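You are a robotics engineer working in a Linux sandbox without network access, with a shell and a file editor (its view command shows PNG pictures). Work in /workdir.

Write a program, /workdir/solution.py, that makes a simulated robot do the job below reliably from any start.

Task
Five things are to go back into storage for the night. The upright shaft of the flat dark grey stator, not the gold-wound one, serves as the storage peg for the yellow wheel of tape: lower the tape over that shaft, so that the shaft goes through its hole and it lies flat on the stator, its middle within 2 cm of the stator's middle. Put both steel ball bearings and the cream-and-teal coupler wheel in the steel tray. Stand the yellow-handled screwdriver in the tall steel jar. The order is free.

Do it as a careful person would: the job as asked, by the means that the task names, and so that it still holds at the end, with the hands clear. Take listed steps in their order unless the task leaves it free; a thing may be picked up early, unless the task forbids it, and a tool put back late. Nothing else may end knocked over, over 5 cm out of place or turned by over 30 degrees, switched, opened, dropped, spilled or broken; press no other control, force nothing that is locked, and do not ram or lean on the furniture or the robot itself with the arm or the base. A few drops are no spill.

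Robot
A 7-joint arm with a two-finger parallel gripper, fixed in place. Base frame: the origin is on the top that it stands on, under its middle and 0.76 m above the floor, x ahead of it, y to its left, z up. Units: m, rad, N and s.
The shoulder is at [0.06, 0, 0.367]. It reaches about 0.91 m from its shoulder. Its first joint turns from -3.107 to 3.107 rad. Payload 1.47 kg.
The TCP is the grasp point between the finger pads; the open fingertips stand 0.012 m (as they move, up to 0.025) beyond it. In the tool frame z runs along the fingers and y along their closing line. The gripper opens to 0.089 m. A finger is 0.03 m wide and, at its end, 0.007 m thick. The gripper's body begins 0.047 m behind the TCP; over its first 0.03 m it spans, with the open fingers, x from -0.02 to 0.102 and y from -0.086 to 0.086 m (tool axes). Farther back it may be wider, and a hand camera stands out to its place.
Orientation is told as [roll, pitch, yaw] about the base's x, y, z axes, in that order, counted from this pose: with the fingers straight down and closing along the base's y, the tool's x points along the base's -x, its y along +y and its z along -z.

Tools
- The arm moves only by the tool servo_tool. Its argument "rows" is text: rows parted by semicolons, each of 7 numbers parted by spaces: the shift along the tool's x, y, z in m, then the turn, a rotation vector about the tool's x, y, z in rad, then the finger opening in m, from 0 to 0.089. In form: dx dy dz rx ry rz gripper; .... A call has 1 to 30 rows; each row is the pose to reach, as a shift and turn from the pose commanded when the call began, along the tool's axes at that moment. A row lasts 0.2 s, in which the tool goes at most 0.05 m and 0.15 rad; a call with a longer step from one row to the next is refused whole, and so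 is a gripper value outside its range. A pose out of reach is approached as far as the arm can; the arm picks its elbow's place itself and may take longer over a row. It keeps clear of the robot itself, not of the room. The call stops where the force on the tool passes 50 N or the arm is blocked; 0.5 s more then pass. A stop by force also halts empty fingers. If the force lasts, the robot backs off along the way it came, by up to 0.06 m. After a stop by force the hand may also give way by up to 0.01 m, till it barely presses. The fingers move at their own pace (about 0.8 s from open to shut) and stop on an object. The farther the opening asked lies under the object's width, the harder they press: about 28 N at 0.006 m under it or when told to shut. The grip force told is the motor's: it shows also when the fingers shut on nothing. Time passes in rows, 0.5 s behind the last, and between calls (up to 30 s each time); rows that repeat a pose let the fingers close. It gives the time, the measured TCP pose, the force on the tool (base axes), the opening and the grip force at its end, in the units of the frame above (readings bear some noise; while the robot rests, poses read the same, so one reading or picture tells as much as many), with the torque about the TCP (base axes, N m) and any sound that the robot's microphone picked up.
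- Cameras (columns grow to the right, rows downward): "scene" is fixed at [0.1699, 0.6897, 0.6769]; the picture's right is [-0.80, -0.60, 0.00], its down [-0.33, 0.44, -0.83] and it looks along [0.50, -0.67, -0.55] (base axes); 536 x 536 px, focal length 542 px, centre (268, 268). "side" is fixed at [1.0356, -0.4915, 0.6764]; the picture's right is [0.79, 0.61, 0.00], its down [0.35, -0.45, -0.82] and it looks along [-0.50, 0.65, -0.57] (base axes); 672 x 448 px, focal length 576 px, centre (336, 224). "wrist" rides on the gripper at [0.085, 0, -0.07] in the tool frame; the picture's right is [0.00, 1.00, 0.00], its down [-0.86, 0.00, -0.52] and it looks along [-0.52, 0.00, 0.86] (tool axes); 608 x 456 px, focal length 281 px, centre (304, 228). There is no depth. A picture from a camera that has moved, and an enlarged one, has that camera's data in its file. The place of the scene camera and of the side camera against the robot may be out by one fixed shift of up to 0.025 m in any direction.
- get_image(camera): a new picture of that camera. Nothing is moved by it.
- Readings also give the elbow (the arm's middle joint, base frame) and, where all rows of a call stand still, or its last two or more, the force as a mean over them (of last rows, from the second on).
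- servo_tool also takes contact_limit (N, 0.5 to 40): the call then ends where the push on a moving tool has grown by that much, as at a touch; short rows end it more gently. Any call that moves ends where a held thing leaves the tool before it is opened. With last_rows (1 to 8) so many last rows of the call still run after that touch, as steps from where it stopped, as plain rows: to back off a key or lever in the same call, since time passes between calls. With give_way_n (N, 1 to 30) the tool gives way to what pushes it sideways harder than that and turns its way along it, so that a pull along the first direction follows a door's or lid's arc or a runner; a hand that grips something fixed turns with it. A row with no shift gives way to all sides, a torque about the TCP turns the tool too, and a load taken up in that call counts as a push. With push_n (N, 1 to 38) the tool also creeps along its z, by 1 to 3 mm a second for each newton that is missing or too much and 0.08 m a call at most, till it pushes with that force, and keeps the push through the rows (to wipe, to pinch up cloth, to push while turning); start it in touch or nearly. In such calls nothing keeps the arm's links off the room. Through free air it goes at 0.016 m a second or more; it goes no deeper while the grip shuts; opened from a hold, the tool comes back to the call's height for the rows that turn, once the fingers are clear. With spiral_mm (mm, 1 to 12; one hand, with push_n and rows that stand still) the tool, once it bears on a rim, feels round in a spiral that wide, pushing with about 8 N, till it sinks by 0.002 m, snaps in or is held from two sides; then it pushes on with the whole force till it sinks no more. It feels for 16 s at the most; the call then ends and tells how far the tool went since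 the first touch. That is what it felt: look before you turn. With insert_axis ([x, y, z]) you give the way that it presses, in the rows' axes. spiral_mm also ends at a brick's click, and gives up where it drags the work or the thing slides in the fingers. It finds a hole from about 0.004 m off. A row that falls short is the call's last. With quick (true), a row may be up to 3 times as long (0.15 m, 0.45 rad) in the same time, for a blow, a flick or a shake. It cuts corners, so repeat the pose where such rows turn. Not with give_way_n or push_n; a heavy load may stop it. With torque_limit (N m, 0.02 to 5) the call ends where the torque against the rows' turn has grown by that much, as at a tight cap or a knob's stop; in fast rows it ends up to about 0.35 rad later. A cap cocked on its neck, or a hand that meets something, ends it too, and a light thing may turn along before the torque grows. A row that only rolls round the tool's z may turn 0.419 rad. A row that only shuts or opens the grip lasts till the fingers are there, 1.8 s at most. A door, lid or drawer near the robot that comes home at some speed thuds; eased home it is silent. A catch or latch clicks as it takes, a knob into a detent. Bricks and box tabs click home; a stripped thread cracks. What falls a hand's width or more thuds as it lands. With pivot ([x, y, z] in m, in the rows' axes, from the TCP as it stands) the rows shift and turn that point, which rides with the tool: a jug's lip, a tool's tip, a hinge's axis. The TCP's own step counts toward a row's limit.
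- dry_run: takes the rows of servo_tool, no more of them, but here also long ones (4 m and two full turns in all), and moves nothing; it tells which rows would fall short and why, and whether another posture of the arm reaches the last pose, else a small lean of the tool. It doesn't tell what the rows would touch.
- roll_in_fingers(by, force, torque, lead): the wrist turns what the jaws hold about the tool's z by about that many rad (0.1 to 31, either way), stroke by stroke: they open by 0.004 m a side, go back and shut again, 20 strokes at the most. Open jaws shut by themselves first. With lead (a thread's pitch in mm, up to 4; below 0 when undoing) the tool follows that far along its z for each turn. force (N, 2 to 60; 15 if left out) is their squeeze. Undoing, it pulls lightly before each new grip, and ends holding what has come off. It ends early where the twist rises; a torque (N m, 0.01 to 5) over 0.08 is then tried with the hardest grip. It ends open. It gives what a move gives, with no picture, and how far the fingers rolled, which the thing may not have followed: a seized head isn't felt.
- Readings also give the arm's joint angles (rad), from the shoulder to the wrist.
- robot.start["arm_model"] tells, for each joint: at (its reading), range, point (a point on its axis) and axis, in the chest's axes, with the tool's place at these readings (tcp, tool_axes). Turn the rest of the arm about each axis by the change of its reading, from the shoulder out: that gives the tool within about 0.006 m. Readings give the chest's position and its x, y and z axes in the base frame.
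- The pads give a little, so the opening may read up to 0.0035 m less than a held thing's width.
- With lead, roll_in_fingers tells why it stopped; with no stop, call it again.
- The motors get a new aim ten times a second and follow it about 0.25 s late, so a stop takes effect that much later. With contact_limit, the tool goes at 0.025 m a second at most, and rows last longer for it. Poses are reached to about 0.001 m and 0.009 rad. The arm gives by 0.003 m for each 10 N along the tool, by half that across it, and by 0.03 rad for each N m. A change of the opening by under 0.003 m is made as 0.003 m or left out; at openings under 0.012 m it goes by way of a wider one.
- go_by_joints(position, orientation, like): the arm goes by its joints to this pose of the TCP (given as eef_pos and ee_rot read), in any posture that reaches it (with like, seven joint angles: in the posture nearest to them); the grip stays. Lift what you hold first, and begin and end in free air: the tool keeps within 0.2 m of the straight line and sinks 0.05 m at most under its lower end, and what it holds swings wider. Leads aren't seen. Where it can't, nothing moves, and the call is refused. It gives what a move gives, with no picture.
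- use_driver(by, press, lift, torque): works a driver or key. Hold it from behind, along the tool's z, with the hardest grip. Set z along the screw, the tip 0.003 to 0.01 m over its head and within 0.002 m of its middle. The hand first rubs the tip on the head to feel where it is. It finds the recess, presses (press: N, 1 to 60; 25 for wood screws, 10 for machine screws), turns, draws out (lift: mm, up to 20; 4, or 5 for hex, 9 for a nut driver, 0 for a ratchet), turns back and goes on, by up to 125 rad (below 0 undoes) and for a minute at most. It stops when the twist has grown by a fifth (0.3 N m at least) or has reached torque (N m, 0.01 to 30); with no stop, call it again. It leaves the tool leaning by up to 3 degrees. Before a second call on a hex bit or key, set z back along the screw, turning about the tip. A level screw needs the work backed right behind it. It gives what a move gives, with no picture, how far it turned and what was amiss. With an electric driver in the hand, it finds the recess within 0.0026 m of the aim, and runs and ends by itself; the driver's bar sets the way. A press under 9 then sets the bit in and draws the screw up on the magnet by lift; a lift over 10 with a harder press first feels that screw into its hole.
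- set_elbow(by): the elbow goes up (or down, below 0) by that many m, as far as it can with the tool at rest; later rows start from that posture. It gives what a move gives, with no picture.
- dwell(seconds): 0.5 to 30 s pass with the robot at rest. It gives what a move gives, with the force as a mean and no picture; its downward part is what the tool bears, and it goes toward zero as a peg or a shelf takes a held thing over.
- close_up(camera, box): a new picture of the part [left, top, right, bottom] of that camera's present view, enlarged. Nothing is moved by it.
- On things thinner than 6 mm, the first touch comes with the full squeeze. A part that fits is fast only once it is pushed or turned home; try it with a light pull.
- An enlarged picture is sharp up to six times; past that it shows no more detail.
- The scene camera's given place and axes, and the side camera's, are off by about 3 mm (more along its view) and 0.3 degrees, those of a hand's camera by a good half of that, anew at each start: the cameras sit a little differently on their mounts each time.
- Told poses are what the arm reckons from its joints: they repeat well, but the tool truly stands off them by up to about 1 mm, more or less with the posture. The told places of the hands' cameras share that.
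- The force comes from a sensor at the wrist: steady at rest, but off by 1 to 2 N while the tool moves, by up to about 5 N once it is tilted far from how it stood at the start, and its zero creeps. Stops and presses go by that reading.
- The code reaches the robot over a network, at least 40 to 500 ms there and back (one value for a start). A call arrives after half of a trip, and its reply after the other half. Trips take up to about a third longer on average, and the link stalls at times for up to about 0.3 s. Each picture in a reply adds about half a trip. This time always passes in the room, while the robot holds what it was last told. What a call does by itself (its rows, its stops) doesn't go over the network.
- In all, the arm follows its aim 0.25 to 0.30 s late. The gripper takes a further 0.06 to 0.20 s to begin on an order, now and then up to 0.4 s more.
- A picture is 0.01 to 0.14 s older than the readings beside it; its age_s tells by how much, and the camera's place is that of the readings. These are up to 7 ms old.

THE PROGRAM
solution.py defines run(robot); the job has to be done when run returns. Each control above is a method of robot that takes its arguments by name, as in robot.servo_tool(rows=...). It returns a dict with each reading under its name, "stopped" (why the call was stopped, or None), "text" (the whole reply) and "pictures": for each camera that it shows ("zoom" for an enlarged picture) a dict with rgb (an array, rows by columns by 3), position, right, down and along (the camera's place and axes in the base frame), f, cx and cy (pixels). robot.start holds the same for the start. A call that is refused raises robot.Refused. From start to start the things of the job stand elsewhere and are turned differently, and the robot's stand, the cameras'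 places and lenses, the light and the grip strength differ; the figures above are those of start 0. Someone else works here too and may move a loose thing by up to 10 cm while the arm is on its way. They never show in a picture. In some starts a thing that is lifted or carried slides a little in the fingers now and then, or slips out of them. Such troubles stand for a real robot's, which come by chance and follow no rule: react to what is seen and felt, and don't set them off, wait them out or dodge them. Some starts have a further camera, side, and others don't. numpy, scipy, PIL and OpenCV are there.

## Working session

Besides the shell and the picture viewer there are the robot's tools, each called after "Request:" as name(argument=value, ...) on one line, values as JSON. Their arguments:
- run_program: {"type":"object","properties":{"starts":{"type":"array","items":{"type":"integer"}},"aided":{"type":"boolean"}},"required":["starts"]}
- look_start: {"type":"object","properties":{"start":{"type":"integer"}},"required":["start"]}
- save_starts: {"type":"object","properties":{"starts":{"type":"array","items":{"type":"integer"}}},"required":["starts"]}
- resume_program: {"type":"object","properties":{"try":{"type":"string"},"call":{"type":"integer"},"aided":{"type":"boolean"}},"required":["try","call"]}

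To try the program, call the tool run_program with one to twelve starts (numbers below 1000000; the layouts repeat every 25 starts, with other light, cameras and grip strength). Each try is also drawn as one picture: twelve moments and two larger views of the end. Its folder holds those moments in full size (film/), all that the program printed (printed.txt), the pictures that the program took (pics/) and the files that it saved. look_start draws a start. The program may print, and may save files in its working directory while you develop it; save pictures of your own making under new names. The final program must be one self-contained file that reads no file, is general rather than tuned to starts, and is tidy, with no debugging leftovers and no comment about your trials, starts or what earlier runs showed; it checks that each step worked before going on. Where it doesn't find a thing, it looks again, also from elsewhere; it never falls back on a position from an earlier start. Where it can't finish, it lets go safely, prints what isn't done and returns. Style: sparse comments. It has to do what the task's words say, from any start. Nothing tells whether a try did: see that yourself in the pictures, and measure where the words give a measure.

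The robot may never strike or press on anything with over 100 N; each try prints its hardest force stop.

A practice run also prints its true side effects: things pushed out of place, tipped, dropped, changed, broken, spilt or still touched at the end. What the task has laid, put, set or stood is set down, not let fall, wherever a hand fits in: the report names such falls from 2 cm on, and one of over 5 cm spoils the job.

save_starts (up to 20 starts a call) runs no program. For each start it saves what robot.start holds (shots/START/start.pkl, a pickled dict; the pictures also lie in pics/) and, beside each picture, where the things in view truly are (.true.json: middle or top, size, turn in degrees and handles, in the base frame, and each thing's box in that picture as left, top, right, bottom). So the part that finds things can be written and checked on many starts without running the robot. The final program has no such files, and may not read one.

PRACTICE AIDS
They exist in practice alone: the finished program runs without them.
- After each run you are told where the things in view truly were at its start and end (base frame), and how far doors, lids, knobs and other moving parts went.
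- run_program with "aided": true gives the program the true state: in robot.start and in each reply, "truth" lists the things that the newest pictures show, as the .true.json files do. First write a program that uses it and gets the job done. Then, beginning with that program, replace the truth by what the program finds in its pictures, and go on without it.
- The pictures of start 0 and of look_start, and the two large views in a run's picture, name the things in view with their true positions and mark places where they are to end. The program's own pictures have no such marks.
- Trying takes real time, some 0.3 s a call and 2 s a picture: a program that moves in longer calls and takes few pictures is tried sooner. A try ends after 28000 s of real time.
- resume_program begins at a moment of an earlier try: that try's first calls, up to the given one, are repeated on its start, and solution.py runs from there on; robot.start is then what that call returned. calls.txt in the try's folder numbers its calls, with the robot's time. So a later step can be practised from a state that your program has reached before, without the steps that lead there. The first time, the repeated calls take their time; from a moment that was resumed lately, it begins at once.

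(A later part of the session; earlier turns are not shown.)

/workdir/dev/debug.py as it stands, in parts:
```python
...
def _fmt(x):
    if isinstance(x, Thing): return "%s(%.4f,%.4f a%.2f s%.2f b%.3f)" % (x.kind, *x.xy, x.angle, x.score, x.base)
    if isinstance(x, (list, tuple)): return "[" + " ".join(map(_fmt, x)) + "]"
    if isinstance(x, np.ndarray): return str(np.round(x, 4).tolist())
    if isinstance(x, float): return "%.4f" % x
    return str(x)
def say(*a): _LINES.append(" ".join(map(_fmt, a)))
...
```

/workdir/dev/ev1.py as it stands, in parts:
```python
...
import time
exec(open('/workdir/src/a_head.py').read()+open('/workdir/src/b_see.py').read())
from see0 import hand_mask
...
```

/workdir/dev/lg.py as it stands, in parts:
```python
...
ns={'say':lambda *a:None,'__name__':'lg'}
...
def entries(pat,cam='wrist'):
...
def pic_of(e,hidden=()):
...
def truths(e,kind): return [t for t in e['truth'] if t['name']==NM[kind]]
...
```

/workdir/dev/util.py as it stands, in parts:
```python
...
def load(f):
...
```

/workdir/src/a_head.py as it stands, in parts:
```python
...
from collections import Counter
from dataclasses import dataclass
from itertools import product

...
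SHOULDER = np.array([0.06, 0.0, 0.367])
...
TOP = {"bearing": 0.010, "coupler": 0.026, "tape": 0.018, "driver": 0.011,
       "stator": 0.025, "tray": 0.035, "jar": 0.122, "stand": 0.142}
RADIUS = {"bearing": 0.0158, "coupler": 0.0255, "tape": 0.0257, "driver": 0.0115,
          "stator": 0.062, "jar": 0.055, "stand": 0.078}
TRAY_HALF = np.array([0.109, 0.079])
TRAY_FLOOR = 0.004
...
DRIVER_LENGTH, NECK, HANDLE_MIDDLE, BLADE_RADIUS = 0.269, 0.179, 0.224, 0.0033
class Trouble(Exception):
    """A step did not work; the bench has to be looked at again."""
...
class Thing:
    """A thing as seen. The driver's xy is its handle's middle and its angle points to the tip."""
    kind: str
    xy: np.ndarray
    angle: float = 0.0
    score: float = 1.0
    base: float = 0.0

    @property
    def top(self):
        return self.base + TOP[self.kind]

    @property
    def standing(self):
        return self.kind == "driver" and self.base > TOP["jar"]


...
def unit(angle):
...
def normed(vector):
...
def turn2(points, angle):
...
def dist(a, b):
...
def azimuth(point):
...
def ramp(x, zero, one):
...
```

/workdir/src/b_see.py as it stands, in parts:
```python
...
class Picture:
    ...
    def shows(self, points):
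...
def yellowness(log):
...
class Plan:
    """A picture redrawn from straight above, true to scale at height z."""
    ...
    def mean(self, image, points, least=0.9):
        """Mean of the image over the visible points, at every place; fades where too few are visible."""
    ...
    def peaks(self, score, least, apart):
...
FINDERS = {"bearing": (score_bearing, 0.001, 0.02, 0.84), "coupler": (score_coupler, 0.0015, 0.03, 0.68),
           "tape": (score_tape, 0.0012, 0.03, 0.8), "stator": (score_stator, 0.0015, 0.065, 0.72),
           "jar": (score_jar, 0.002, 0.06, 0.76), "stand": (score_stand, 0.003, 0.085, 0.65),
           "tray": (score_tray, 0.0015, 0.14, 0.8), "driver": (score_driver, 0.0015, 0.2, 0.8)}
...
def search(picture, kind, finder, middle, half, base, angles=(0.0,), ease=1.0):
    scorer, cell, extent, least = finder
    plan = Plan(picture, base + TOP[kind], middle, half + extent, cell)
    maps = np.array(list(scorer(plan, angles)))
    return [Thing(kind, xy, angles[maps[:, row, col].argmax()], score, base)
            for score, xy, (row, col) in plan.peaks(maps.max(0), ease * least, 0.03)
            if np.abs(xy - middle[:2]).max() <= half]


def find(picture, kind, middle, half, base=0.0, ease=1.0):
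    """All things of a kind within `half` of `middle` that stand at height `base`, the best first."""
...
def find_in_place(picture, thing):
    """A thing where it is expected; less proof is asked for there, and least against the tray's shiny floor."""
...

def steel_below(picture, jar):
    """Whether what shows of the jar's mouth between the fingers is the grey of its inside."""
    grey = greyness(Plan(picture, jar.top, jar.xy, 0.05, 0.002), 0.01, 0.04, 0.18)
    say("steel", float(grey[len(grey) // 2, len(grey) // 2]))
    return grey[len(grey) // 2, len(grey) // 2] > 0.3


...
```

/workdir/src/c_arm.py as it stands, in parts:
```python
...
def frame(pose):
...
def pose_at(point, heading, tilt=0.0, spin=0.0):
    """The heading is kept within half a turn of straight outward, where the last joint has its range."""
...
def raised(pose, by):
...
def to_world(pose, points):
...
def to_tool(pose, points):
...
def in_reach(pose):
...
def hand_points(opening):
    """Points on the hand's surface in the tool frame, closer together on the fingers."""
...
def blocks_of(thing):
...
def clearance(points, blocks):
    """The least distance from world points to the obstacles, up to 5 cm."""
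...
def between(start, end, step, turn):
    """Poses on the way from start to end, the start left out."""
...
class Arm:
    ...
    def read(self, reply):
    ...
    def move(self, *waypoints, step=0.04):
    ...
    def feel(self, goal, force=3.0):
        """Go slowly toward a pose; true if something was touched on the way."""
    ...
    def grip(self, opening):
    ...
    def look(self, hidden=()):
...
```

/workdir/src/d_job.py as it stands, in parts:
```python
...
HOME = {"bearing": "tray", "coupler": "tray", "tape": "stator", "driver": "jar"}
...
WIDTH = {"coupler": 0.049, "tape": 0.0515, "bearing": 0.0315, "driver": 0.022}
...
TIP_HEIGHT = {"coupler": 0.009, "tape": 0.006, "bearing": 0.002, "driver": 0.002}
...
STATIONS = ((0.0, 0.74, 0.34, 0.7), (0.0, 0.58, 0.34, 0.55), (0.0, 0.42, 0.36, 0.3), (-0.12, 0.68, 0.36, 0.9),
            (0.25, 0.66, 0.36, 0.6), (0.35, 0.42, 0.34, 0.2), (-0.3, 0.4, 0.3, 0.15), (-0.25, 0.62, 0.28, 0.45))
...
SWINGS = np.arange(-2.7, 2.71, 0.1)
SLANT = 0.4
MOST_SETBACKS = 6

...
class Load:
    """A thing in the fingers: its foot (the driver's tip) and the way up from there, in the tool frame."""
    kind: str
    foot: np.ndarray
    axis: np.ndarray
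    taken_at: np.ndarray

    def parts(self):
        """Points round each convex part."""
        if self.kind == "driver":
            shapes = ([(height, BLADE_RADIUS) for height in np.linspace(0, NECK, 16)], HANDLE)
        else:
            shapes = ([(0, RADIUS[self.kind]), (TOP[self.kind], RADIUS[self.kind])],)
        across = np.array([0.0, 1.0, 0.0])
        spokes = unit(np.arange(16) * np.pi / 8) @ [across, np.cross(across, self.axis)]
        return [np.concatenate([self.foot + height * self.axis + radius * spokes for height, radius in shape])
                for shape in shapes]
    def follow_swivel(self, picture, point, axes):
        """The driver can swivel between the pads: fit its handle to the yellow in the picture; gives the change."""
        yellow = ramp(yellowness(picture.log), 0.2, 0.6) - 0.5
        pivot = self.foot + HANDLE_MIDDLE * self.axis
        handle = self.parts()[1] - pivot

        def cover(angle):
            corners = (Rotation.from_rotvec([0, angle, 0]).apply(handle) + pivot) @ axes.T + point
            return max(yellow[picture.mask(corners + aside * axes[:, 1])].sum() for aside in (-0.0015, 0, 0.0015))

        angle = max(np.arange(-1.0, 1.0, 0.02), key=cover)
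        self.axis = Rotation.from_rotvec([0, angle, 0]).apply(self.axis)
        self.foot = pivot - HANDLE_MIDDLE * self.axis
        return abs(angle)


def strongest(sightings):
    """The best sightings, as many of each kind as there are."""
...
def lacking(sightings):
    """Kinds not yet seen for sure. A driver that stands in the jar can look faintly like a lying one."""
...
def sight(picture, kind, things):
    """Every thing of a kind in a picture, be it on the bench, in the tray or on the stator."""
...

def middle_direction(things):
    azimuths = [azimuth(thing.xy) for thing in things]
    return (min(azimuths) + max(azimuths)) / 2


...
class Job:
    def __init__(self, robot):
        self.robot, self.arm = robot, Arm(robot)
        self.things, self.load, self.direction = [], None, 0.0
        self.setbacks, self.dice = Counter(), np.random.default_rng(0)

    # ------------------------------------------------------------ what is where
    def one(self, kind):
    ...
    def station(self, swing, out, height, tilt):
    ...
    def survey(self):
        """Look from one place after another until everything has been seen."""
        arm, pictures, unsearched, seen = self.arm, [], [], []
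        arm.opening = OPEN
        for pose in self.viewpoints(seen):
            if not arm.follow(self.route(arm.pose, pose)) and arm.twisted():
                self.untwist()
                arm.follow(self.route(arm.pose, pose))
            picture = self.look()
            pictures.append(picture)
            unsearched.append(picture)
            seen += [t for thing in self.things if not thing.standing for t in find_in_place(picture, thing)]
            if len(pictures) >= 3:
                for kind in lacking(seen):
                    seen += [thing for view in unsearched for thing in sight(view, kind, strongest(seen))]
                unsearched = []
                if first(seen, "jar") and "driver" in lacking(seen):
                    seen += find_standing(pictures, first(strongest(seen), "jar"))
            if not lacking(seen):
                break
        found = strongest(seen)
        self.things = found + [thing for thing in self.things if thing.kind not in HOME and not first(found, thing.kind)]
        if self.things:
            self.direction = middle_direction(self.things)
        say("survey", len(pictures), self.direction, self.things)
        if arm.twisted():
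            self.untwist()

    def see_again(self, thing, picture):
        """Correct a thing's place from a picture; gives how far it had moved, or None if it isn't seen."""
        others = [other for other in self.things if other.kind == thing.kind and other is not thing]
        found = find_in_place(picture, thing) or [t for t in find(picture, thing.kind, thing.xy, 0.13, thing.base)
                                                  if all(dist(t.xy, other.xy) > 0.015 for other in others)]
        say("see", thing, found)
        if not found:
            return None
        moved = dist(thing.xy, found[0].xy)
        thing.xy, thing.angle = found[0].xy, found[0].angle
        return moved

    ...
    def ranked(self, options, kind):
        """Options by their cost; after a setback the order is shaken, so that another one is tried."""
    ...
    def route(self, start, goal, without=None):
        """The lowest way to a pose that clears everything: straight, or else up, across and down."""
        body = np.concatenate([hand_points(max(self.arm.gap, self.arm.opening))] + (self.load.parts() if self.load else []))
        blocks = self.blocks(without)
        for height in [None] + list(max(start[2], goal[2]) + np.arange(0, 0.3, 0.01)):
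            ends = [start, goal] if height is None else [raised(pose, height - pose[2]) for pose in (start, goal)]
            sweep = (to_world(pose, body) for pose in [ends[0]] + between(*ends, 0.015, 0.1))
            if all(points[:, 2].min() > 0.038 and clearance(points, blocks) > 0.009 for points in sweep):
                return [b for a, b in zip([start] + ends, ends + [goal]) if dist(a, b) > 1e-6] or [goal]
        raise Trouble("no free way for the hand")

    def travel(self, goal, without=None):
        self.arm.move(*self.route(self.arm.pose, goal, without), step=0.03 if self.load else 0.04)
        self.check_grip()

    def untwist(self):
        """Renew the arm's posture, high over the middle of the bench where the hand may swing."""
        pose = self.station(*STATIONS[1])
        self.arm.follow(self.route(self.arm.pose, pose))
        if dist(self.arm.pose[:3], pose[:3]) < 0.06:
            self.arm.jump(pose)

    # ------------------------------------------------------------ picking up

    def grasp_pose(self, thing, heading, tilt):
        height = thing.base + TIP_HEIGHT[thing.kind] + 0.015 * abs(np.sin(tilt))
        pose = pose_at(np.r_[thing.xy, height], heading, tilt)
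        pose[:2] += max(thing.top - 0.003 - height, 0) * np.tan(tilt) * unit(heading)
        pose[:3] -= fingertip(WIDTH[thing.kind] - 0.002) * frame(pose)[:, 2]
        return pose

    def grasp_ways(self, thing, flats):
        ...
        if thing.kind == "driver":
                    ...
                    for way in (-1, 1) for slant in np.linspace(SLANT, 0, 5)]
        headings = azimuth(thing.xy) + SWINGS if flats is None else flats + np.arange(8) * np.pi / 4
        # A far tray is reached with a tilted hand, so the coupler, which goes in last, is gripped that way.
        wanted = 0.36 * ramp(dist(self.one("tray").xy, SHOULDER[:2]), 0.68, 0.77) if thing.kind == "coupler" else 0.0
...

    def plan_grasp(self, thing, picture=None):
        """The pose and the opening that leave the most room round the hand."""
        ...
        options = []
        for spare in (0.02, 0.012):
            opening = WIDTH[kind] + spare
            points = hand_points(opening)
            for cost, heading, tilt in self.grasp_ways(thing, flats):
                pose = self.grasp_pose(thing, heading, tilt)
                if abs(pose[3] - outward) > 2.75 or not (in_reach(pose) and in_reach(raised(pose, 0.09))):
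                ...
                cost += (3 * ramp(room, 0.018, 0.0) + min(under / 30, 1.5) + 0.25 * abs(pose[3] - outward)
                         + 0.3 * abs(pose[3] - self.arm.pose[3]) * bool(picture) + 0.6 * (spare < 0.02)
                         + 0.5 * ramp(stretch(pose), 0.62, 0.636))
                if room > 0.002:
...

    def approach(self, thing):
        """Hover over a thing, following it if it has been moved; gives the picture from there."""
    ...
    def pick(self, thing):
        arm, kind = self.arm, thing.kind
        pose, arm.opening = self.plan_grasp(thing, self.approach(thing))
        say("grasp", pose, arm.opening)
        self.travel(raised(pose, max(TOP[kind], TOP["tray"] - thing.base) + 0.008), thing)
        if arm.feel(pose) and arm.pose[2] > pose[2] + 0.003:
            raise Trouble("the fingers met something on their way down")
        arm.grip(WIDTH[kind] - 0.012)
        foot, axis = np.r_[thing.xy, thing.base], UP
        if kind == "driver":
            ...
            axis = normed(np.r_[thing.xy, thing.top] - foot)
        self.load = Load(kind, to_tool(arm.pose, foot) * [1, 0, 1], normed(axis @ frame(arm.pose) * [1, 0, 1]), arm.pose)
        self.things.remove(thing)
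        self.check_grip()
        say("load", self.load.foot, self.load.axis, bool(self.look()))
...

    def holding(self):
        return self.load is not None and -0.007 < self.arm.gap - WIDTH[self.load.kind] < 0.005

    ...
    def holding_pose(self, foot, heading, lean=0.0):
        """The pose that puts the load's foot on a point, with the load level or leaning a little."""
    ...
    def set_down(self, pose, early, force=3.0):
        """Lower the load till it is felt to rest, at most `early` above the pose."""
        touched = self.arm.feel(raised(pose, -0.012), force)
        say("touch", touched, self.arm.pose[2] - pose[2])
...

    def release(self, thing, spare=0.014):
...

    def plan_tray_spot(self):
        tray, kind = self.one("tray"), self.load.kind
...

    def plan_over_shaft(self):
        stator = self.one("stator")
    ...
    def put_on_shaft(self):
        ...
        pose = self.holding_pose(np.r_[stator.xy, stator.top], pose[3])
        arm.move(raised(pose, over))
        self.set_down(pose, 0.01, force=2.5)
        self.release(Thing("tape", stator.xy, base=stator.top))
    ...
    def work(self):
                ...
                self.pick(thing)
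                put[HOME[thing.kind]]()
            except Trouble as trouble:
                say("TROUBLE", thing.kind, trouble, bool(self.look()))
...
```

View /workdir/v/a.png

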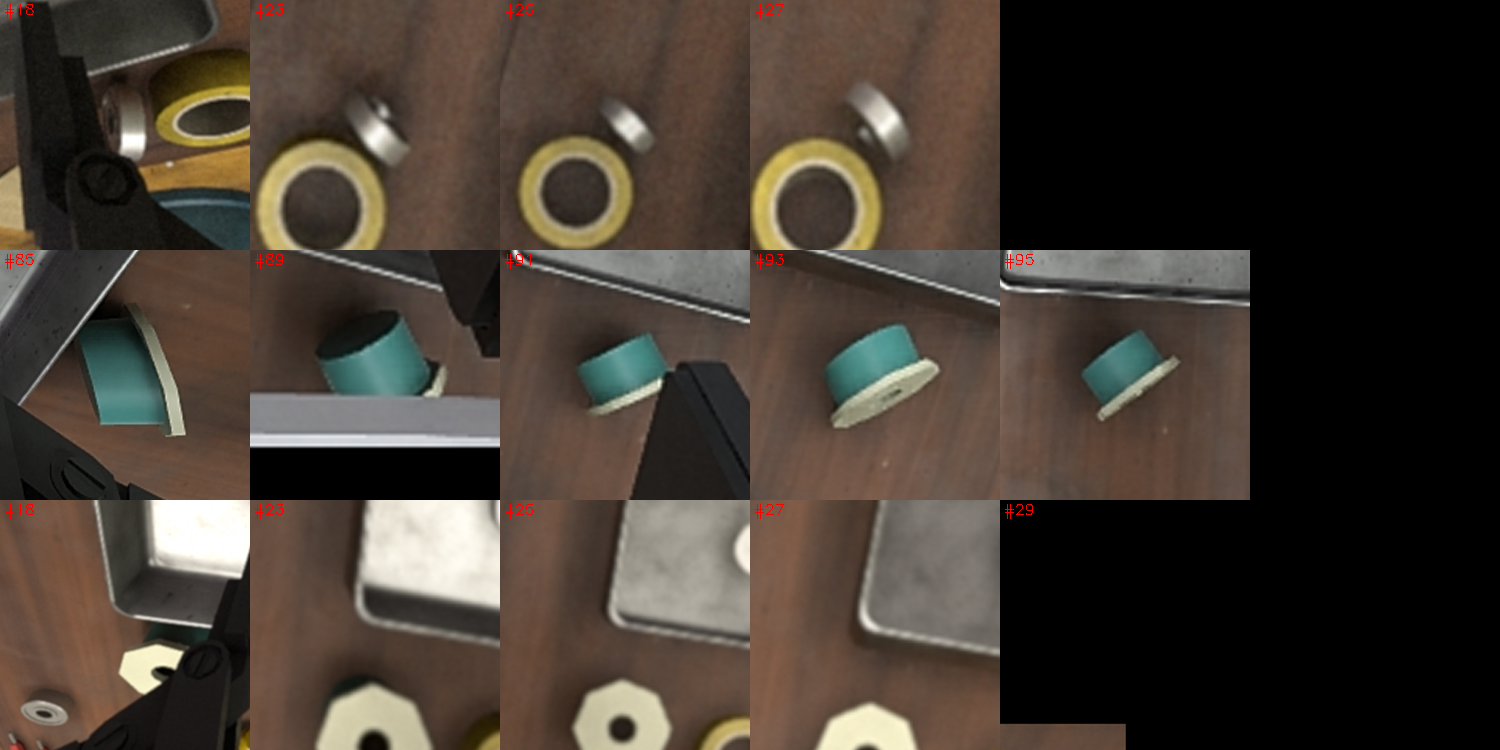

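```bash
cd /workdir; cp -r src dev/src_016; python3 - <<'E'
import re
def sub(f,a,b):
    s=open(f).read(); assert s.count(a)==1,(f,a,s.count(a)); open(f,'w').write(s.replace(a,b))
H,S,J='src/a_head.py','src/b_see.py','src/d_job.py'
sub(H,"from dataclasses import dataclass\n","from dataclasses import dataclass, replace\n")
sub(H,'''    """A thing as seen. The driver's xy is its handle's middle and its angle points to the tip."""
''','''    """A thing as seen from `eye`. The driver's xy is its handle's middle and its angle points to the tip."""
''')
sub(H,'''    base: float = 0.0

    @property
    def top(self):
        return self.base + TOP[self.kind]
''','''    base: float = 0.0
    eye: np.ndarray = None
    edgewise: bool = False

    @property
    def top(self):
        return self.base + (2 * RADIUS[self.kind] if self.edgewise else TOP[self.kind])
''')
sub(S,"angles[maps[:, row, col].argmax()], score, base)\n","angles[maps[:, row, col].argmax()], score, base, picture.position)\n")
sub(S,'''def steel_below(''','''def find_edgewise(pictures, earlier, kind, middle):
    """Discs on their edge: bars of their colour where earlier pictures from the same places show none."""
    def colour(plan):
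        return yellowness(plan.log) if kind == "tape" else plan.log[..., 1] - plan.log[..., 0]

    angles, maps = np.arange(0, np.pi, 0.13), []
    bar = np.array(list(product(np.linspace(-0.4, 0.4, 9) * TOP[kind], np.linspace(-0.8, 0.8, 25) * RADIUS[kind])))
    change = {"bearing": 0.15, "tape": 0.4, "coupler": 0.5}[kind]
    for pair in zip(pictures, earlier):
        now, then = (Plan(picture, 1.5 * RADIUS[kind], middle, 0.45, 0.002) for picture in pair)
        fresh = ramp(colour(now) - colour(then), 0.4 * change, change) * then.seen
        maps.append([now.mean(fresh, turn2(bar, angle)) for angle in angles])
    score = np.sort(maps, axis=0)[-2:].mean(0)
    return [Thing(kind, xy, angles[score[:, row, col].argmax()], best, edgewise=True)
            for best, xy, (row, col) in now.peaks(score.max(0), 0.55, 0.03)]


def steel_below(''')

sub(J,'''SLANT = 0.4
''','''# Ways to open the hand round a thing: cost, spare opening and how far the pads are set off its middle.
GRIPS = ((0.0, 0.02, 0.0), (0.6, 0.012, 0.0), (2.0, 0.014, 0.005), (2.0, 0.014, -0.005),
         (3.5, 0.014, 0.011), (3.5, 0.014, -0.011))
DISCS = ("coupler", "tape", "bearing")
SLANT = 0.4
''')
sub(J,'''    taken_at: np.ndarray

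''','''    taken_at: np.ndarray
    edgewise: bool = False

''')
sub(J,'''        pivot = self.foot + HANDLE_MIDDLE * self.axis
''','''        length = -self.foot[0] / self.axis[0]
        pivot = self.foot + length * self.axis
''')
sub(J,"self.foot = pivot - HANDLE_MIDDLE * self.axis","self.foot = pivot - length * self.axis")
sub(J,'''def middle_direction(''','''def levelled(thing, things, pictures):
    """A disc may have landed on another thing: it lies at the height where the pictures agree on its place."""
    def agreement(option):
        return sum(found.score for picture in pictures
                   for found in search(picture, thing.kind, FINDERS[thing.kind], option.xy, 0.004, option.base, ease=0.6))

    options = []
    for support in things:
        if thing.kind in DISCS and thing.base + 0.005 < support.top < 0.04:
            xy = thing.xy + (thing.eye[:2] - thing.xy) * (support.top - thing.base) / (thing.eye[2] - thing.top)
            if clearance(np.array([[*xy, support.top]]), blocks_of(support)) < 0.006:
                options.append(replace(thing, xy=xy, base=support.top))
    return next((option for option in options if agreement(option) > agreement(thing) + 0.5), thing)


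def middle_direction(''')
sub(J,'''        self.things, self.load, self.direction = [], None, 0.0
''','''        self.things, self.load, self.direction = [], None, 0.0
        self.first_views, self.first_places = [], []
''')
sub(J,'''            seen += [t for thing in self.things if not thing.standing for t in find_in_place(picture, thing)]
''','''            seen += [t for thing in self.things if not (thing.standing or thing.edgewise)
                     for t in find_in_place(picture, thing)]
''')
sub(J,'''                unsearched = []
''','''                seen[:] = [levelled(thing, strongest(seen), pictures) for thing in seen]
                unsearched = []
''')
sub(J,'''        found = strongest(seen)
        self.things = found +''','''        found = strongest(seen)
        if not self.first_views:
            self.first_views, self.first_places = pictures[:3], [thing.xy for thing in found if thing.kind in DISCS]
        for kind in DISCS:
            if kind in lacking(found):
                found += [thing for thing in find_edgewise(pictures, self.first_views, kind, self.station(*STATIONS[1]))
                          if all(dist(thing.xy, other.xy) > RADIUS[other.kind] for other in found if other.kind in HOME)][:1]
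        self.things = found +''')
sub(J,'''        """The lowest way to a pose that clears everything: straight, or else up, across and down."""
        body = np.concatenate([hand_points(max(self.arm.gap, self.arm.opening))] + (self.load.parts() if self.load else []))
        blocks = self.blocks(without)
        for height in [None] + list(max(start[2], goal[2]) + np.arange(0, 0.3, 0.01)):
            ends = [start, goal] if height is None else [raised(pose, height - pose[2]) for pose in (start, goal)]
            sweep = (to_world(pose, body) for pose in [ends[0]] + between(*ends, 0.015, 0.1))
            if all(points[:, 2].min() > 0.038 and clearance(points, blocks) > 0.009 for points in sweep):
                return [b for a, b in zip([start] + ends, ends + [goal]) if dist(a, b) > 1e-6] or [goal]
        raise Trouble("no free way for the hand")
''','''        """The lowest way to a pose that clears everything: straight, or else up, across and down."""
        body = np.concatenate([hand_points(max(self.arm.gap, self.arm.opening))] + (self.load.parts() if self.load else []))
        blocks = self.blocks(without)

        def free(pose):
            points = to_world(pose, body)
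            return points[:, 2].min() > 0.038 and clearance(points, blocks) > 0.009

        if all(map(free, [start] + between(start, goal, 0.015, 0.1))):
            return [goal]
        for height in max(start[2], goal[2]) + np.arange(0, 0.3, 0.01):
            up, down = (raised(pose, height - pose[2]) for pose in (start, goal))
            across = [up] + between(up, down, 0.015, 0.1)
            if all(map(free, across)):
                # A load comes down again as soon as it can.
                while self.load and across and free(raised(across[-1], goal[2] - height)):
                    down = across.pop()
                way = [up, down, raised(down, goal[2] - height), goal]
                return [b for a, b in zip([start] + way, way) if dist(a, b) > 1e-6] or [goal]
        raise Trouble("no free way for the hand")
''')
sub(J,'''    def grasp_pose(self, thing, heading, tilt):
        height = thing.base + TIP_HEIGHT[thing.kind] + 0.015 * abs(np.sin(tilt))
        pose = pose_at(np.r_[thing.xy, height], heading, tilt)
        pose[:2] += max(thing.top - 0.003 - height, 0) * np.tan(tilt) * unit(heading)
''','''    def grasp_pose(self, thing, heading, tilt, aside):
        widest = thing.base + (RADIUS[thing.kind] if thing.edgewise else TOP[thing.kind] - 0.003)
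        height = thing.base + TIP_HEIGHT[thing.kind] + 0.015 * abs(np.sin(tilt))
        pose = pose_at(np.r_[thing.xy, height], heading, tilt)
        aside *= 2.5 if thing.kind == "driver" else 1
        pose[:2] += (max(widest - height, 0) * np.tan(tilt) + aside) * unit(heading)
''')
sub(J,'''        # A far tray is''','''        if thing.edgewise:
            headings = thing.angle + np.array([0, np.pi])
        # A far tray is''')
sub(J,'''        for spare in (0.02, 0.012):
''','''        for extra, spare, aside in GRIPS:
''')
sub(J,"pose = self.grasp_pose(thing, heading, tilt)","pose = self.grasp_pose(thing, heading, tilt, aside)")
sub(J,"* bool(picture) + 0.6 * (spare < 0.02)\n","* bool(picture) + extra\n")
sub(J,'''self.plan_grasp(thing, self.approach(thing))''','''self.plan_grasp(thing, None if thing.edgewise else self.approach(thing))''')
sub(J,'''max(TOP[kind], TOP["tray"] - thing.base) + 0.008), thing)''','''max(thing.top, TOP["tray"]) - thing.base + 0.008), thing)''')
sub(J,'''        arm.grip(WIDTH[kind] - 0.012)
''','''        arm.grip(WIDTH[kind] - (0.02 if thing.edgewise else 0.012))
''')
sub(J,'''        self.load = Load(kind, to_tool(arm.pose, foot) * [1, 0, 1], normed(axis @ frame(arm.pose) * [1, 0, 1]), arm.pose)
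''','''        self.load = Load(kind, to_tool(arm.pose, foot) * [1, 0, 1], normed(axis @ frame(arm.pose) * [1, 0, 1]),
                         arm.pose, thing.edgewise)
''')
sub(J,"and -0.007 < self.arm.gap - WIDTH[self.load.kind] < 0.005","and self.arm.opening + 0.005 < self.arm.gap < WIDTH[self.load.kind] + 0.005")
sub(J,"touched = self.arm.feel(raised(pose, -0.012), force)","touched = self.arm.feel(raised(pose, -0.016), force)")
s=open(J).read(); a=s.index("    def plan_tray_spot"); b=s.index("    def plan_over_shaft")
s=s[:a]+'''    def plan_spot(self, spots, floor):
        """Of spots with their costs, the best one with room. A disc held on edge is leant so that it tips flat."""
        kind, options = self.load.kind, []
        radius, others = RADIUS[kind], [thing for thing in self.things if thing.kind in HOME]
        leans = (-0.55, 0.55, 0.7) if self.load.edgewise else np.arange(-2, 8) / 10
        for cost, xy in spots:
            apart = min([dist(xy, thing.xy) - radius - RADIUS[thing.kind] for thing in others] + [1.0])
            cost += ramp(apart, 0.03, 0.0) + 2 * dist(xy, SHOULDER[:2])
            options += [(cost + 3 * abs(lean) + 0.2 * abs(heading - self.arm.pose[3]), xy, heading, lean)
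                        for heading in azimuth(xy) + SWINGS[::3] for lean in leans if apart > 0.005]
        points, blocks = hand_points(WIDTH[kind] + 0.014), self.blocks()
        for room, (xy, heading, lean) in product((0.008, 0.003), self.ranked(options, kind)):
            pose = self.holding_pose(np.r_[xy, floor + radius * abs(np.sin(lean))], heading, lean)
            if in_reach(pose) and in_reach(raised(pose, 0.1)) and clearance(to_world(pose, points), blocks) > room:
                say("spot", pose)
                return pose, Thing(kind, xy, base=floor)
        raise Trouble("there is no free spot for it")

    def lay(self, pose, thing):
        self.set_down(pose, 0.016)
        self.release(thing)
        self.arm.move(raised(self.arm.pose, 0.06))

    def put_in_tray(self):
        tray, inner = self.one("tray"), TRAY_HALF - RADIUS[self.load.kind]
        grid = np.array(list(product(np.linspace(-1, 1, 13), np.linspace(-1, 1, 9)))) * (inner - 0.014)
        costs = ramp(np.min(inner - np.abs(grid), axis=1), 0.028, 0.01)
        for _ in range(3):
            pose, thing = self.plan_spot(zip(costs, tray.xy + turn2(grid, tray.angle)), TRAY_FLOOR)
            self.travel(raised(pose, TOP["tray"] + 0.007))
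            if (self.see_again(tray, self.look()) or 0) < 0.018:
                break
        self.lay(pose, thing)

    def lay_flat(self):
        pose, thing = self.plan_spot([(0.0, xy) for xy in self.first_places], 0.0)
        self.travel(raised(pose, 0.042))
        self.lay(pose, thing)

'''+s[b:]
open(J,'w').write(s)
sub(J,"        arm.move(raised(pose, over))\n","        arm.move(raised(pose, over - 0.004))\n")
sub(J,'''                put[HOME[thing.kind]]()
''','''                if thing.edgewise and thing.kind == "tape":
                    self.lay_flat()
                else:
                    put[HOME[thing.kind]]()
''')
sub('dev/debug.py','''s%.2f b%.3f)" % (x.kind, *x.xy, x.angle, x.score, x.base)''','''s%.2f b%.3f%s)" % (x.kind, *x.xy, x.angle, x.score, x.base, " EDGE" * x.edgewise)''')
E
cat > dev/sab2.py <<'E'


# ---- development only: discs are let fall on the tray's rim, so that they tumble
_tray, _shaft = Job.put_in_tray, Job.put_on_shaft
DROPS = {"bearing": 3, "coupler": 2, "tape": 2}
def _tumble(s, plain):
    d = s.__dict__
    if "luck" not in d:
        d["luck"] = np.random.default_rng(int(abs(sum(np.asarray(s.robot.start["pictures"]["scene"]["position"]))) * 1e6)); d["drops"] = Counter()
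    kind, tray = s.load.kind, s.one("tray")
    if s.drops[kind] >= DROPS[kind] or s.load.edgewise: return plain(s)
    s.drops[kind] += 1; s.setbacks[kind] -= 1
    for _ in range(200):
        off = s.luck.uniform(0.15, 0.75) * RADIUS[kind]
        local = s.luck.uniform(-1, 1, 2) * TRAY_HALF; k = s.luck.integers(2); local[k] = np.sign(local[k]) * (TRAY_HALF[k] - 0.002 + off)
        xy = tray.xy + turn2(local, tray.angle)
        near = np.array([dist(xy, t.xy) for t in s.things if t.kind in DISCS] + [1]).min()
        if azimuth(xy) < azimuth(tray.xy) - 0.05 or near < 0.05 or dist(xy, SHOULDER[:2]) > dist(tray.xy, SHOULDER[:2]) - 0.05: continue
        pose = s.holding_pose(np.r_[xy, 0.046], s.arm.pose[3])
        if in_reach(pose) and clearance(to_world(pose, hand_points(0.07)), s.blocks()) > 0.009: break
    else: return plain(s)
    s.travel(pose); s.arm.grip(WIDTH[kind] + 0.012); s.load = None
    s.arm.move(raised(pose, 0.06))
    raise Trouble("forced")
Job.put_in_tray = lambda s: _tumble(s, _tray)
Job.put_on_shaft = lambda s: _tumble(s, _shaft)
Job.ranked = lambda s, options, kind: [o[1:] for o in sorted(options, key=lambda o: o[0] + 0.4 * max(s.setbacks[kind], 0) * s.dice.random())]
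Job.put_in_jar = None
HOME.pop("driver")
E
cat > dev/build.sh <<'E'
#!/bin/bash
cd /workdir
cat src/a_head.py src/b_see.py src/c_arm.py src/d_job.py > solution.py
if [ "$1" = final ]; then sed -i -E '/^\s*say\(/d' solution.py; else cat dev/debug.py >> solution.py; fi
case "$1" in sab*) cat dev/$1.py >> solution.py;; esac
python3 -c "import solution" && rm -rf __pycache__
E
dev/build.sh sab2; cd dev; cat > t11.py <<'E'
# edgewise finder and levels on logged surveys: t11.py run n_from kind
from lg import *
import time
def surveys(run):
    lines=open(f'/workdir/runs/{run}/log.txt').read().split('\n'); es={e['n']:e for e in entries(run)}; ns=[]
    for l in lines:
        w=l.split()
        if len(w)>1 and w[1]=='get_image': ns.append(int(w[0][1:]))
        if l.startswith('survey'): yield [es[n] for n in ns[-int(w[1]):]], l
if __name__=='__main__':
    for run,k,kind in (('015_start28',1,'bearing'),('015_start31',5,'coupler')):
        S=list(surveys(run)); first_=[pic_of(e) for e in S[0][0][:3]]
        for es,l in S[k:k+3]:
            P=[pic_of(e) for e in es]; t=time.time()
            f=find_edgewise(P,first_,kind,np.array([0.62,0.1]))
            print(run,es[0]['n'],[(x.xy.round(4).tolist(),round(np.degrees(x.angle)),round(x.score,2)) for x in f],[(t['centre'],t['yaw'],t.get('tilt')) for t in truths(es[1],kind)],round(time.time()-t,1))
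    for run,k in (('016_start42',2),('015_start33',2)):
        es,l=list(surveys(run))[k]; P=[pic_of(e) for e in es]
        T=strongest([t for kind in ('tray','stator','coupler','tape') for p in P for t in sight(p,kind,[])])
        seen=[t for p in P for t in sight(p,'bearing',T)]
        print(run,[(t['centre']) for t in truths(es[1],'bearing')])
        for t in seen:
            u=levelled(t,T+strongest(seen),P); print('  ',t.xy.round(4),t.base,round(t.score,2),'->',u.xy.round(4),u.base)
E
python3 t11.py
```

```text
015_start28 23 [([0.6615, 0.1413], 149, 0.96)] [([0.661, 0.141, 0.016], -120.0, 90), ([0.498, 0.173, 0.005], 172.0, 0)] 1.3
015_start28 57 [([0.6614, 0.1415], 149, 0.96)] [([0.661, 0.141, 0.016], -120.0, 90), ([0.665, -0.008, 0.009], 178.0, 0)] 1.2
015_start28 89 [([0.6614, 0.1416], 149, 0.94)] [([0.661, 0.141, 0.016], -120.0, 90), ([0.665, -0.008, 0.009], 178.0, 0)] 1.2
015_start31 89 [([0.623, 0.0016], 37, 0.88)] [([0.619, -0.007, 0.023], -60.0, 75)] 1.2
015_start31 122 [([0.6229, 0.0019], 37, 0.88)] [([0.619, -0.007, 0.023], -60.0, 75)] 1.2
015_start31 158 [([0.6213, 0.0032], 45, 0.8)] [([0.619, -0.007, 0.023], -60.0, 75)] 1.2
016_start42 [[0.66, 0.014, 0.04], [0.718, -0.067, 0.009]]
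   [0.6452 0.0083] 0.0 0.94 -> [0.6585 0.0174] 0.035
   [0.6579 0.01  ] 0.0 0.93 -> [0.6588 0.0173] 0.035
   [ 0.7161 -0.0635] 0.004 0.97 -> [ 0.7161 -0.0635] 0.004
   [0.6694 0.0117] 0.0 0.86 -> [0.6588 0.017 ] 0.035
   [ 0.716  -0.0641] 0.004 0.97 -> [ 0.716  -0.0641] 0.004
015_start33 [[0.412, -0.458, 0.04], [0.486, -0.457, 0.009]]
   [ 0.4825 -0.4576] 0.004 0.85 -> [ 0.4825 -0.4576] 0.004
   [ 0.4825 -0.4589] 0.004 0.95 -> [ 0.4825 -0.4589] 0.004
   [ 0.4054 -0.477 ] 0.0 0.94 -> [ 0.4054 -0.477 ] 0.0
   [ 0.4834 -0.4596] 0.004 0.97 -> [ 0.4834 -0.4596] 0.004
```

```bash
cd /workdir; python3 - <<'E'
def sub(f,a,b):
    s=open(f).read(); assert s.count(a)==1,(f,a,s.count(a)); open(f,'w').write(s.replace(a,b))
J='src/d_job.py'
sub(J,"if thing.kind in DISCS and thing.base + 0.005 < support.top < 0.04:","if thing.kind in DISCS and support.kind != thing.kind and thing.base + 0.005 < support.top < 0.04:")
sub(J,'''        found = find_in_place(picture, thing) or [t for t in find(picture, thing.kind, thing.xy, 0.13, thing.base)
                                                  if all(dist(t.xy, other.xy) > 0.015 for other in others)]
''','''        found = (find_in_place(picture, levelled(thing, self.things, [picture]))
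                 or [t for t in find(picture, thing.kind, thing.xy, 0.13, thing.base)
                     if all(dist(t.xy, other.xy) > 0.015 for other in others)])
''')
sub(J,"thing.xy, thing.angle = found[0].xy, found[0].angle","thing.xy, thing.angle, thing.base, thing.eye = found[0].xy, found[0].angle, found[0].base, found[0].eye")
E
dev/build.sh sab2; cd dev; python3 - <<'E'
from t11 import *
run='015_start33'
for k in (2,3):
  es,l=list(surveys(run))[k]; P=[pic_of(e) for e in es]
  print([e['n'] for e in es])
  for p in P: print(p.shows(np.array([[0.412,-0.458,0.045]])),[(t.xy.round(4),round(t.score,2)) for t in search(p,'bearing',FINDERS['bearing'],np.array([0.412,-0.458]),0.01,0.035,ease=0.3)])
T=strongest([t for kind in ('tray','stator','coupler','tape') for p in P for t in sight(p,kind,[])])
b=[t for p in P for t in sight(p,'bearing',T) if t.base==0]
e=[e for e in entries(run) if e['n']>es[-1]['n']][0]
for t in b: u=levelled(t,T,[pic_of(e)]); print(e['n'],t.xy,u.xy,u.base)
E
```

```text
[42, 44, 46]
[False] []
[False] []
[ True] [(array([ 0.4093, -0.4603]), 0.99)]
[52, 54, 56]
[False] [(array([ 0.4089, -0.4584]), 0.26)]
[False] []
[ True] [(array([ 0.4094, -0.4601]), 0.99)]
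58 [ 0.40602717 -0.4759154 ] [ 0.4094657  -0.46029271] 0.035
```

Request:
run_program(starts=[1,2,3,8,16], aided=true)

```text
start 1: the program ran to its end; ended at 471 s after 260 calls; force stops 0; side effects: none; picture: runs/017_start1/film.png
truly, at the start (base frame, m): insulating tape roll middle [0.657, 0.151, 0.009], turned -172.0 degrees; half-stripped stator middle [0.49, 0.284, 0.013], turned 8.0 degrees; ball bearing middle [0.56, 0.085, 0.005], turned -15.0 degrees; steel parts tray middle [0.753, 0.003, 0.018], turned 97.0 degrees; ball bearing middle [0.488, 0.16, 0.005], turned -80.0 degrees; mixer coupler middle [0.541, -0.049, 0.013], turned -163.0 degrees; yellow screwdriver middle [0.333, 0.036, 0.008], turned 70.0 degrees; steel mixer jar middle [0.837, 0.182, 0.061], turned -169.0 degrees; blue pipe stand middle [0.685, 0.338, 0.048], turned 0.0 degrees; test probe middle [0.366, 0.168, 0.003], turned 90.0 degrees; test probe middle [0.373, 0.188, 0.003], turned 90.0 degrees
truly, at the end (base frame, m): insulating tape roll middle [0.493, 0.284, 0.034], turned -88.0 degrees; half-stripped stator middle [0.49, 0.284, 0.013], turned 8.0 degrees; ball bearing middle [0.743, -0.022, 0.009], turned 175.0 degrees; steel parts tray middle [0.753, 0.003, 0.018], turned 97.0 degrees; ball bearing middle [0.7, 0.023, 0.009], turned -81.0 degrees; mixer coupler middle [0.795, 0.019, 0.017], turned -12.0 degrees; yellow screwdriver middle [0.333, 0.036, 0.008], turned 70.0 degrees; steel mixer jar middle [0.837, 0.182, 0.061], turned -169.0 degrees; blue pipe stand middle [0.685, 0.338, 0.048], turned 0.0 degrees; 128 mm rewound stator middle [0.685, 0.344, 0.131], turned 0.0 degrees; rotor shell middle [0.685, 0.344, 0.12], turned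 0.0 degrees; stator shaft middle [0.49, 0.284, 0.046], slid to 0.0 (shut 0.0, open 0.01); marker cap middle [0.598, 0.291, 0.006], turned -45.0 degrees; corrugated card pad middle [0.756, 0.246, 0.002], turned 0.0 degrees; blue motor shaft middle [0.549, 0.415, 0.077], turned to -0.0 degrees (shut 0.0, open 360.0); test probe middle [0.373, 0.188, 0.003], turned 90.0 degrees
truly, parts that move: stator shaft slides from 0 (shut) to 10 (open) mm: 0 at the start, 0 to 0 on the way, 0 at the end; blue motor shaft turns from 0 (shut) to 360 (open) degrees: -0 at the start, -0 to -0 on the way, -0 at the end; brown motor shaft turns from 0 (shut) to 360 (open) degrees: -0 at the start, -0 to -0 on the way, -0 at the end
Not done: the coupler was not seen at its place at the tray.
TROUBLE bearing forced True
TROUBLE bearing forced True
TROUBLE bearing forced True
TROUBLE coupler forced True
TROUBLE tape forced True
TROUBLE tape forced True

start 2: the program ran to its end; ended at 662 s after 384 calls; force stops 0; side effects: ball bearing was let fall 4 cm into its place; picture: runs/017_start2/film.png
truly, at the start (base frame, m): insulating tape roll middle [0.726, 0.201, 0.009], turned -160.0 degrees; half-stripped stator middle [0.598, 0.187, 0.013], turned 93.0 degrees; ball bearing middle [0.371, 0.154, 0.005], turned -41.0 degrees; steel parts tray middle [0.839, -0.028, 0.018], turned 108.0 degrees; ball bearing middle [0.466, 0.129, 0.005], turned -78.0 degrees; mixer coupler middle [0.624, 0.043, 0.013], turned -172.0 degrees; yellow screwdriver middle [0.433, 0.036, 0.008], turned 70.0 degrees; steel mixer jar middle [0.84, 0.148, 0.062], turned 0.0 degrees; blue pipe stand middle [0.785, 0.338, 0.048], turned 0.0 degrees; 130 mm rewound stator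 middle [0.384, 0.58, 0.338], turned 0.0 degrees; 130 mm burnt stator middle [0.384, 0.58, 0.312], turned 46.0 degrees; 130 mm old stator middle [0.383, 0.581, 0.287], turned 10.0 degrees; 130 mm old stator middle [0.383, 0.58, 0.262], turned -133.0 degrees; split pin packet middle [0.5, 0.574, 0.278], turned 20.0 degrees; 110 mm eight-pole stator middle [0.248, 0.563, 0.289], turned 0.0 degrees; 130 mm burnt stator middle [0.382, 0.58, 0.237], turned 94.0 degrees
truly, at the end (base frame, m): insulating tape roll middle [0.602, 0.187, 0.034], turned 137.0 degrees; half-stripped stator middle [0.598, 0.187, 0.013], turned 93.0 degrees; ball bearing middle [0.762, 0.056, 0.005], turned 85.0 degrees; steel parts tray middle [0.839, -0.028, 0.018], turned 108.0 degrees; ball bearing middle [0.782, -0.019, 0.009], turned -118.0 degrees; mixer coupler middle [0.855, 0.0, 0.027], turned 122.0 degrees; yellow screwdriver middle [0.433, 0.036, 0.008], turned 70.0 degrees; steel mixer jar middle [0.84, 0.148, 0.062], turned 0.0 degrees; blue pipe stand middle [0.785, 0.338, 0.048], turned 0.0 degrees; stator shaft middle [0.598, 0.187, 0.046], slid to 0.0 (shut 0.0, open 0.01); test probe middle [0.467, 0.15, 0.004], turned 71.0 degrees; test probe middle [0.473, 0.188, 0.003], turned 90.0 degrees; 128 mm rewound stator middle [0.785, 0.344, 0.131], turned 0.0 degrees; marker cap middle [0.698, 0.291, 0.006], turned -45.0 degrees; rotor shell middle [0.785, 0.344, 0.12], turned 0.0 degrees; corrugated card pad middle [0.856, 0.246, 0.001], turned 0.0 degrees
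truly, parts that move: stator shaft slides from 0 (shut) to 10 (open) mm: 0 at the start, 0 to 0 on the way, 0 at the end; sound bar power key slides from 0 (shut) to 2 (open) mm: -0 at the start, -0 to -0 on the way, -0 at the end; blue motor shaft turns from 0 (shut) to 360 (open) degrees: -0 at the start, -0 to -0 on the way, -0 at the end
Not done: a ball bearing was not seen at its place at the tray.
TROUBLE bearing forced True
TROUBLE bearing forced True
TROUBLE bearing forced True
TROUBLE bearing it is not in the fingers True
TROUBLE bearing there is no room to grip it True
TROUBLE bearing there is no room to grip it True
TROUBLE bearing there is no room to grip it True
TROUBLE coupler forced True
TROUBLE tape forced True
TROUBLE tape forced True
TROUBLE bearing there is no room to grip it True
TROUBLE bearing there is no room to grip it True

start 3: the program ran to its end; ended at 716 s after 415 calls; force stops 0; side effects: tape tipped; picture: runs/017_start3/film.png
truly, at the start (base frame, m): insulating tape roll middle [0.624, 0.155, 0.009], turned -84.0 degrees; half-stripped stator middle [0.49, 0.284, 0.013], turned 8.0 degrees; ball bearing middle [0.622, 0.234, 0.005], turned -167.0 degrees; steel parts tray middle [0.72, -0.01, 0.018], turned 90.0 degrees; ball bearing middle [0.498, 0.173, 0.005], turned 172.0 degrees; mixer coupler middle [0.561, 0.052, 0.013], turned 49.0 degrees; yellow screwdriver middle [0.333, 0.036, 0.008], turned 70.0 degrees; steel mixer jar middle [0.863, 0.151, 0.061], turned -160.0 degrees; blue pipe stand middle [0.685, 0.338, 0.048], turned 0.0 degrees
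truly, at the end (base frame, m): insulating tape roll middle [0.636, 0.086, 0.027], turned -101.0 degrees; half-stripped stator middle [0.49, 0.284, 0.013], turned 8.0 degrees; ball bearing middle [0.666, -0.02, 0.009], turned -25.0 degrees; steel parts tray middle [0.72, -0.01, 0.018], turned 90.0 degrees; ball bearing middle [0.758, -0.043, 0.009], turned -144.0 degrees; mixer coupler middle [0.731, 0.014, 0.027], turned -4.0 degrees; yellow screwdriver middle [0.333, 0.036, 0.008], turned 70.0 degrees; steel mixer jar middle [0.863, 0.151, 0.061], turned -160.0 degrees; blue pipe stand middle [0.685, 0.338, 0.048], turned 0.0 degrees; 128 mm rewound stator middle [0.685, 0.344, 0.131], turned 0.0 degrees; corrugated card pad middle [0.756, 0.246, 0.002], turned 0.0 degrees; rotor shell middle [0.685, 0.344, 0.12], turned 0.0 degrees; marker cap middle [0.598, 0.291, 0.006], turned -45.0 degrees; stator shaft middle [0.49, 0.284, 0.046], slid to 0.0 (shut 0.0, open 0.01)
truly, parts that move: stator shaft slides from 0 (shut) to 10 (open) mm: 0 at the start, 0 to 0 on the way, 0 at the end; blue motor shaft turns from 0 (shut) to 360 (open) degrees: -0 at the start, -0 to -0 on the way, -0 at the end; brown motor shaft turns from 0 (shut) to 360 (open) degrees: -0 at the start, -0 to -0 on the way, -0 at the end
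Not done: the tape was not seen at its place at the stator.
TROUBLE bearing forced True
TROUBLE bearing stopped in row 7: the held thing left the tool; the commanded pose is now the measured one True
TROUBLE bearing forced True
TROUBLE bearing there is no room to grip it True
TROUBLE bearing there is no room to grip it True
TROUBLE bearing there is no room to grip it True
TROUBLE bearing there is no room to grip it True
TROUBLE coupler forced True
TROUBLE tape forced True
TROUBLE tape there is no room to grip it True
TROUBLE tape there is no room to grip it True
TROUBLE tape there is no room to grip it True
TROUBLE tape there is no room to grip it True
TROUBLE tape there is no room to grip it True
TROUBLE tape there is no room to grip it True

start 8: the program ran to its end; ended at 822 s after 372 calls; force stops 0; side effects: tape tipped; ball bearing was let fall 4 cm into its place; picture: runs/017_start8/film.png
truly, at the start (base frame, m): insulating tape roll middle [0.609, -0.292, 0.009], turned -46.0 degrees; half-stripped stator middle [0.547, -0.146, 0.013], turned -37.0 degrees; ball bearing middle [0.353, -0.353, 0.005], turned -107.0 degrees; steel parts tray middle [0.468, -0.511, 0.018], turned 136.0 degrees; ball bearing middle [0.33, -0.447, 0.005], turned 3.0 degrees; mixer coupler middle [0.483, -0.268, 0.013], turned 47.0 degrees; yellow screwdriver middle [0.261, -0.21, 0.008], turned 25.0 degrees; steel mixer jar middle [0.588, -0.657, 0.061], turned -149.0 degrees; blue pipe stand middle [0.723, -0.245, 0.048], turned -45.0 degrees
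truly, at the end (base frame, m): insulating tape roll middle [0.547, -0.143, 0.034], turned -137.0 degrees; half-stripped stator middle [0.547, -0.146, 0.013], turned -37.0 degrees; ball bearing middle [0.432, -0.513, 0.009], turned -173.0 degrees; steel parts tray middle [0.468, -0.511, 0.018], turned 136.0 degrees; ball bearing middle [0.478, -0.462, 0.009], turned -3.0 degrees; mixer coupler middle [0.493, -0.516, 0.017], turned 52.0 degrees; yellow screwdriver middle [0.261, -0.21, 0.008], turned 25.0 degrees; steel mixer jar middle [0.588, -0.657, 0.061], turned -149.0 degrees; blue pipe stand middle [0.723, -0.245, 0.048], turned -45.0 degrees; 128 mm rewound stator middle [0.728, -0.241, 0.131], turned -45.0 degrees; rotor shell middle [0.728, -0.241, 0.12], turned -45.0 degrees; stator shaft middle [0.547, -0.146, 0.046], slid to 0.0 (shut 0.0, open 0.01); marker cap middle [0.629, -0.217, 0.006], turned -90.0 degrees; corrugated card pad middle [0.708, -0.361, 0.002], turned -45.0 degrees; blue motor shaft middle [0.682, -0.094, 0.077], turned to -0.0 degrees (shut 0.0, open 360.0); test probe middle [0.397, -0.131, 0.003], turned 45.0 degrees
truly, parts that move: stator shaft slides from 0 (shut) to 10 (open) mm: 0 at the start, 0 to 0 on the way, 0 at the end; blue motor shaft turns from 0 (shut) to 360 (open) degrees: -0 at the start, -0 to -0 on the way, -0 at the end; brown motor shaft turns from 0 (shut) to 360 (open) degrees: -0 at the start, -0 to -0 on the way, -0 at the end
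TROUBLE bearing stopped in row 2: the held thing left the tool; the commanded pose is now the measured one True
TROUBLE bearing forced True
TROUBLE bearing forced True
TROUBLE bearing forced True
TROUBLE bearing it is not in the fingers True
TROUBLE coupler forced True
TROUBLE tape forced True
TROUBLE tape there is no room to grip it True
TROUBLE tape forced True

start 16: the program ran to its end; ended at 426 s after 233 calls; force stops 0; side effects: tape tipped; picture: runs/017_start16/film.png
truly, at the start (base frame, m): insulating tape roll middle [0.742, 0.149, 0.009], turned -60.0 degrees; half-stripped stator middle [0.49, 0.284, 0.013], turned 8.0 degrees; ball bearing middle [0.608, 0.162, 0.005], turned -62.0 degrees; steel parts tray middle [0.719, -0.021, 0.018], turned 84.0 degrees; ball bearing middle [0.273, 0.199, 0.005], turned 57.0 degrees; mixer coupler middle [0.528, -0.025, 0.013], turned 100.0 degrees; yellow screwdriver middle [0.333, 0.036, 0.008], turned 70.0 degrees; steel mixer jar middle [0.854, 0.193, 0.061], turned -2.0 degrees; blue pipe stand middle [0.685, 0.338, 0.048], turned 0.0 degrees; 130 mm rewound stator middle [0.284, 0.58, 0.338], turned 0.0 degrees; 130 mm burnt stator middle [0.284, 0.58, 0.312], turned 46.0 degrees; 130 mm old stator middle [0.283, 0.581, 0.287], turned 10.0 degrees; 130 mm old stator middle [0.283, 0.58, 0.262], turned -133.0 degrees; 130 mm burnt stator middle [0.282, 0.58, 0.237], turned 94.0 degrees; 110 mm eight-pole stator middle [0.148, 0.563, 0.289], turned 0.0 degrees; 110 mm old stator middle [0.148, 0.562, 0.262], turned 29.0 degrees
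truly, at the end (base frame, m): insulating tape roll middle [0.582, 0.006, 0.025], turned 76.0 degrees; half-stripped stator middle [0.49, 0.284, 0.013], turned 8.0 degrees; ball bearing middle [0.668, 0.01, 0.009], turned 80.0 degrees; steel parts tray middle [0.719, -0.021, 0.018], turned 84.0 degrees; ball bearing middle [0.703, -0.047, 0.009], turned 110.0 degrees; mixer coupler middle [0.77, -0.009, 0.026], turned -121.0 degrees; yellow screwdriver middle [0.333, 0.036, 0.008], turned 70.0 degrees; steel mixer jar middle [0.854, 0.193, 0.061], turned -2.0 degrees; blue pipe stand middle [0.685, 0.338, 0.048], turned 0.0 degrees; 128 mm rewound stator middle [0.685, 0.344, 0.131], turned 0.0 degrees; corrugated card pad middle [0.756, 0.246, 0.002], turned 0.0 degrees; rotor shell middle [0.685, 0.344, 0.12], turned 0.0 degrees; marker cap middle [0.598, 0.291, 0.006], turned -45.0 degrees; stator shaft middle [0.49, 0.284, 0.046], slid to 0.0 (shut 0.0, open 0.01)
truly, parts that move: stator shaft slides from 0 (shut) to 10 (open) mm: 0 at the start, 0 to 0 on the way, 0 at the end; blue motor shaft turns from 0 (shut) to 360 (open) degrees: -0 at the start, -0 to -0 on the way, -0 at the end; brown motor shaft turns from 0 (shut) to 360 (open) degrees: -0 at the start, -0 to -0 on the way, -0 at the end; sound bar power key slides from 0 (shut) to 2 (open) mm: -0 at the start, -0 to -0 on the way, -0 at the end
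Not done: the coupler was not seen at its place at the tray.
Not done: the tape was not seen at its place at the stator.
TROUBLE bearing forced True
TROUBLE bearing forced True
TROUBLE bearing forced True
TROUBLE coupler forced True
TROUBLE tape forced True
TROUBLE tape forced True
```

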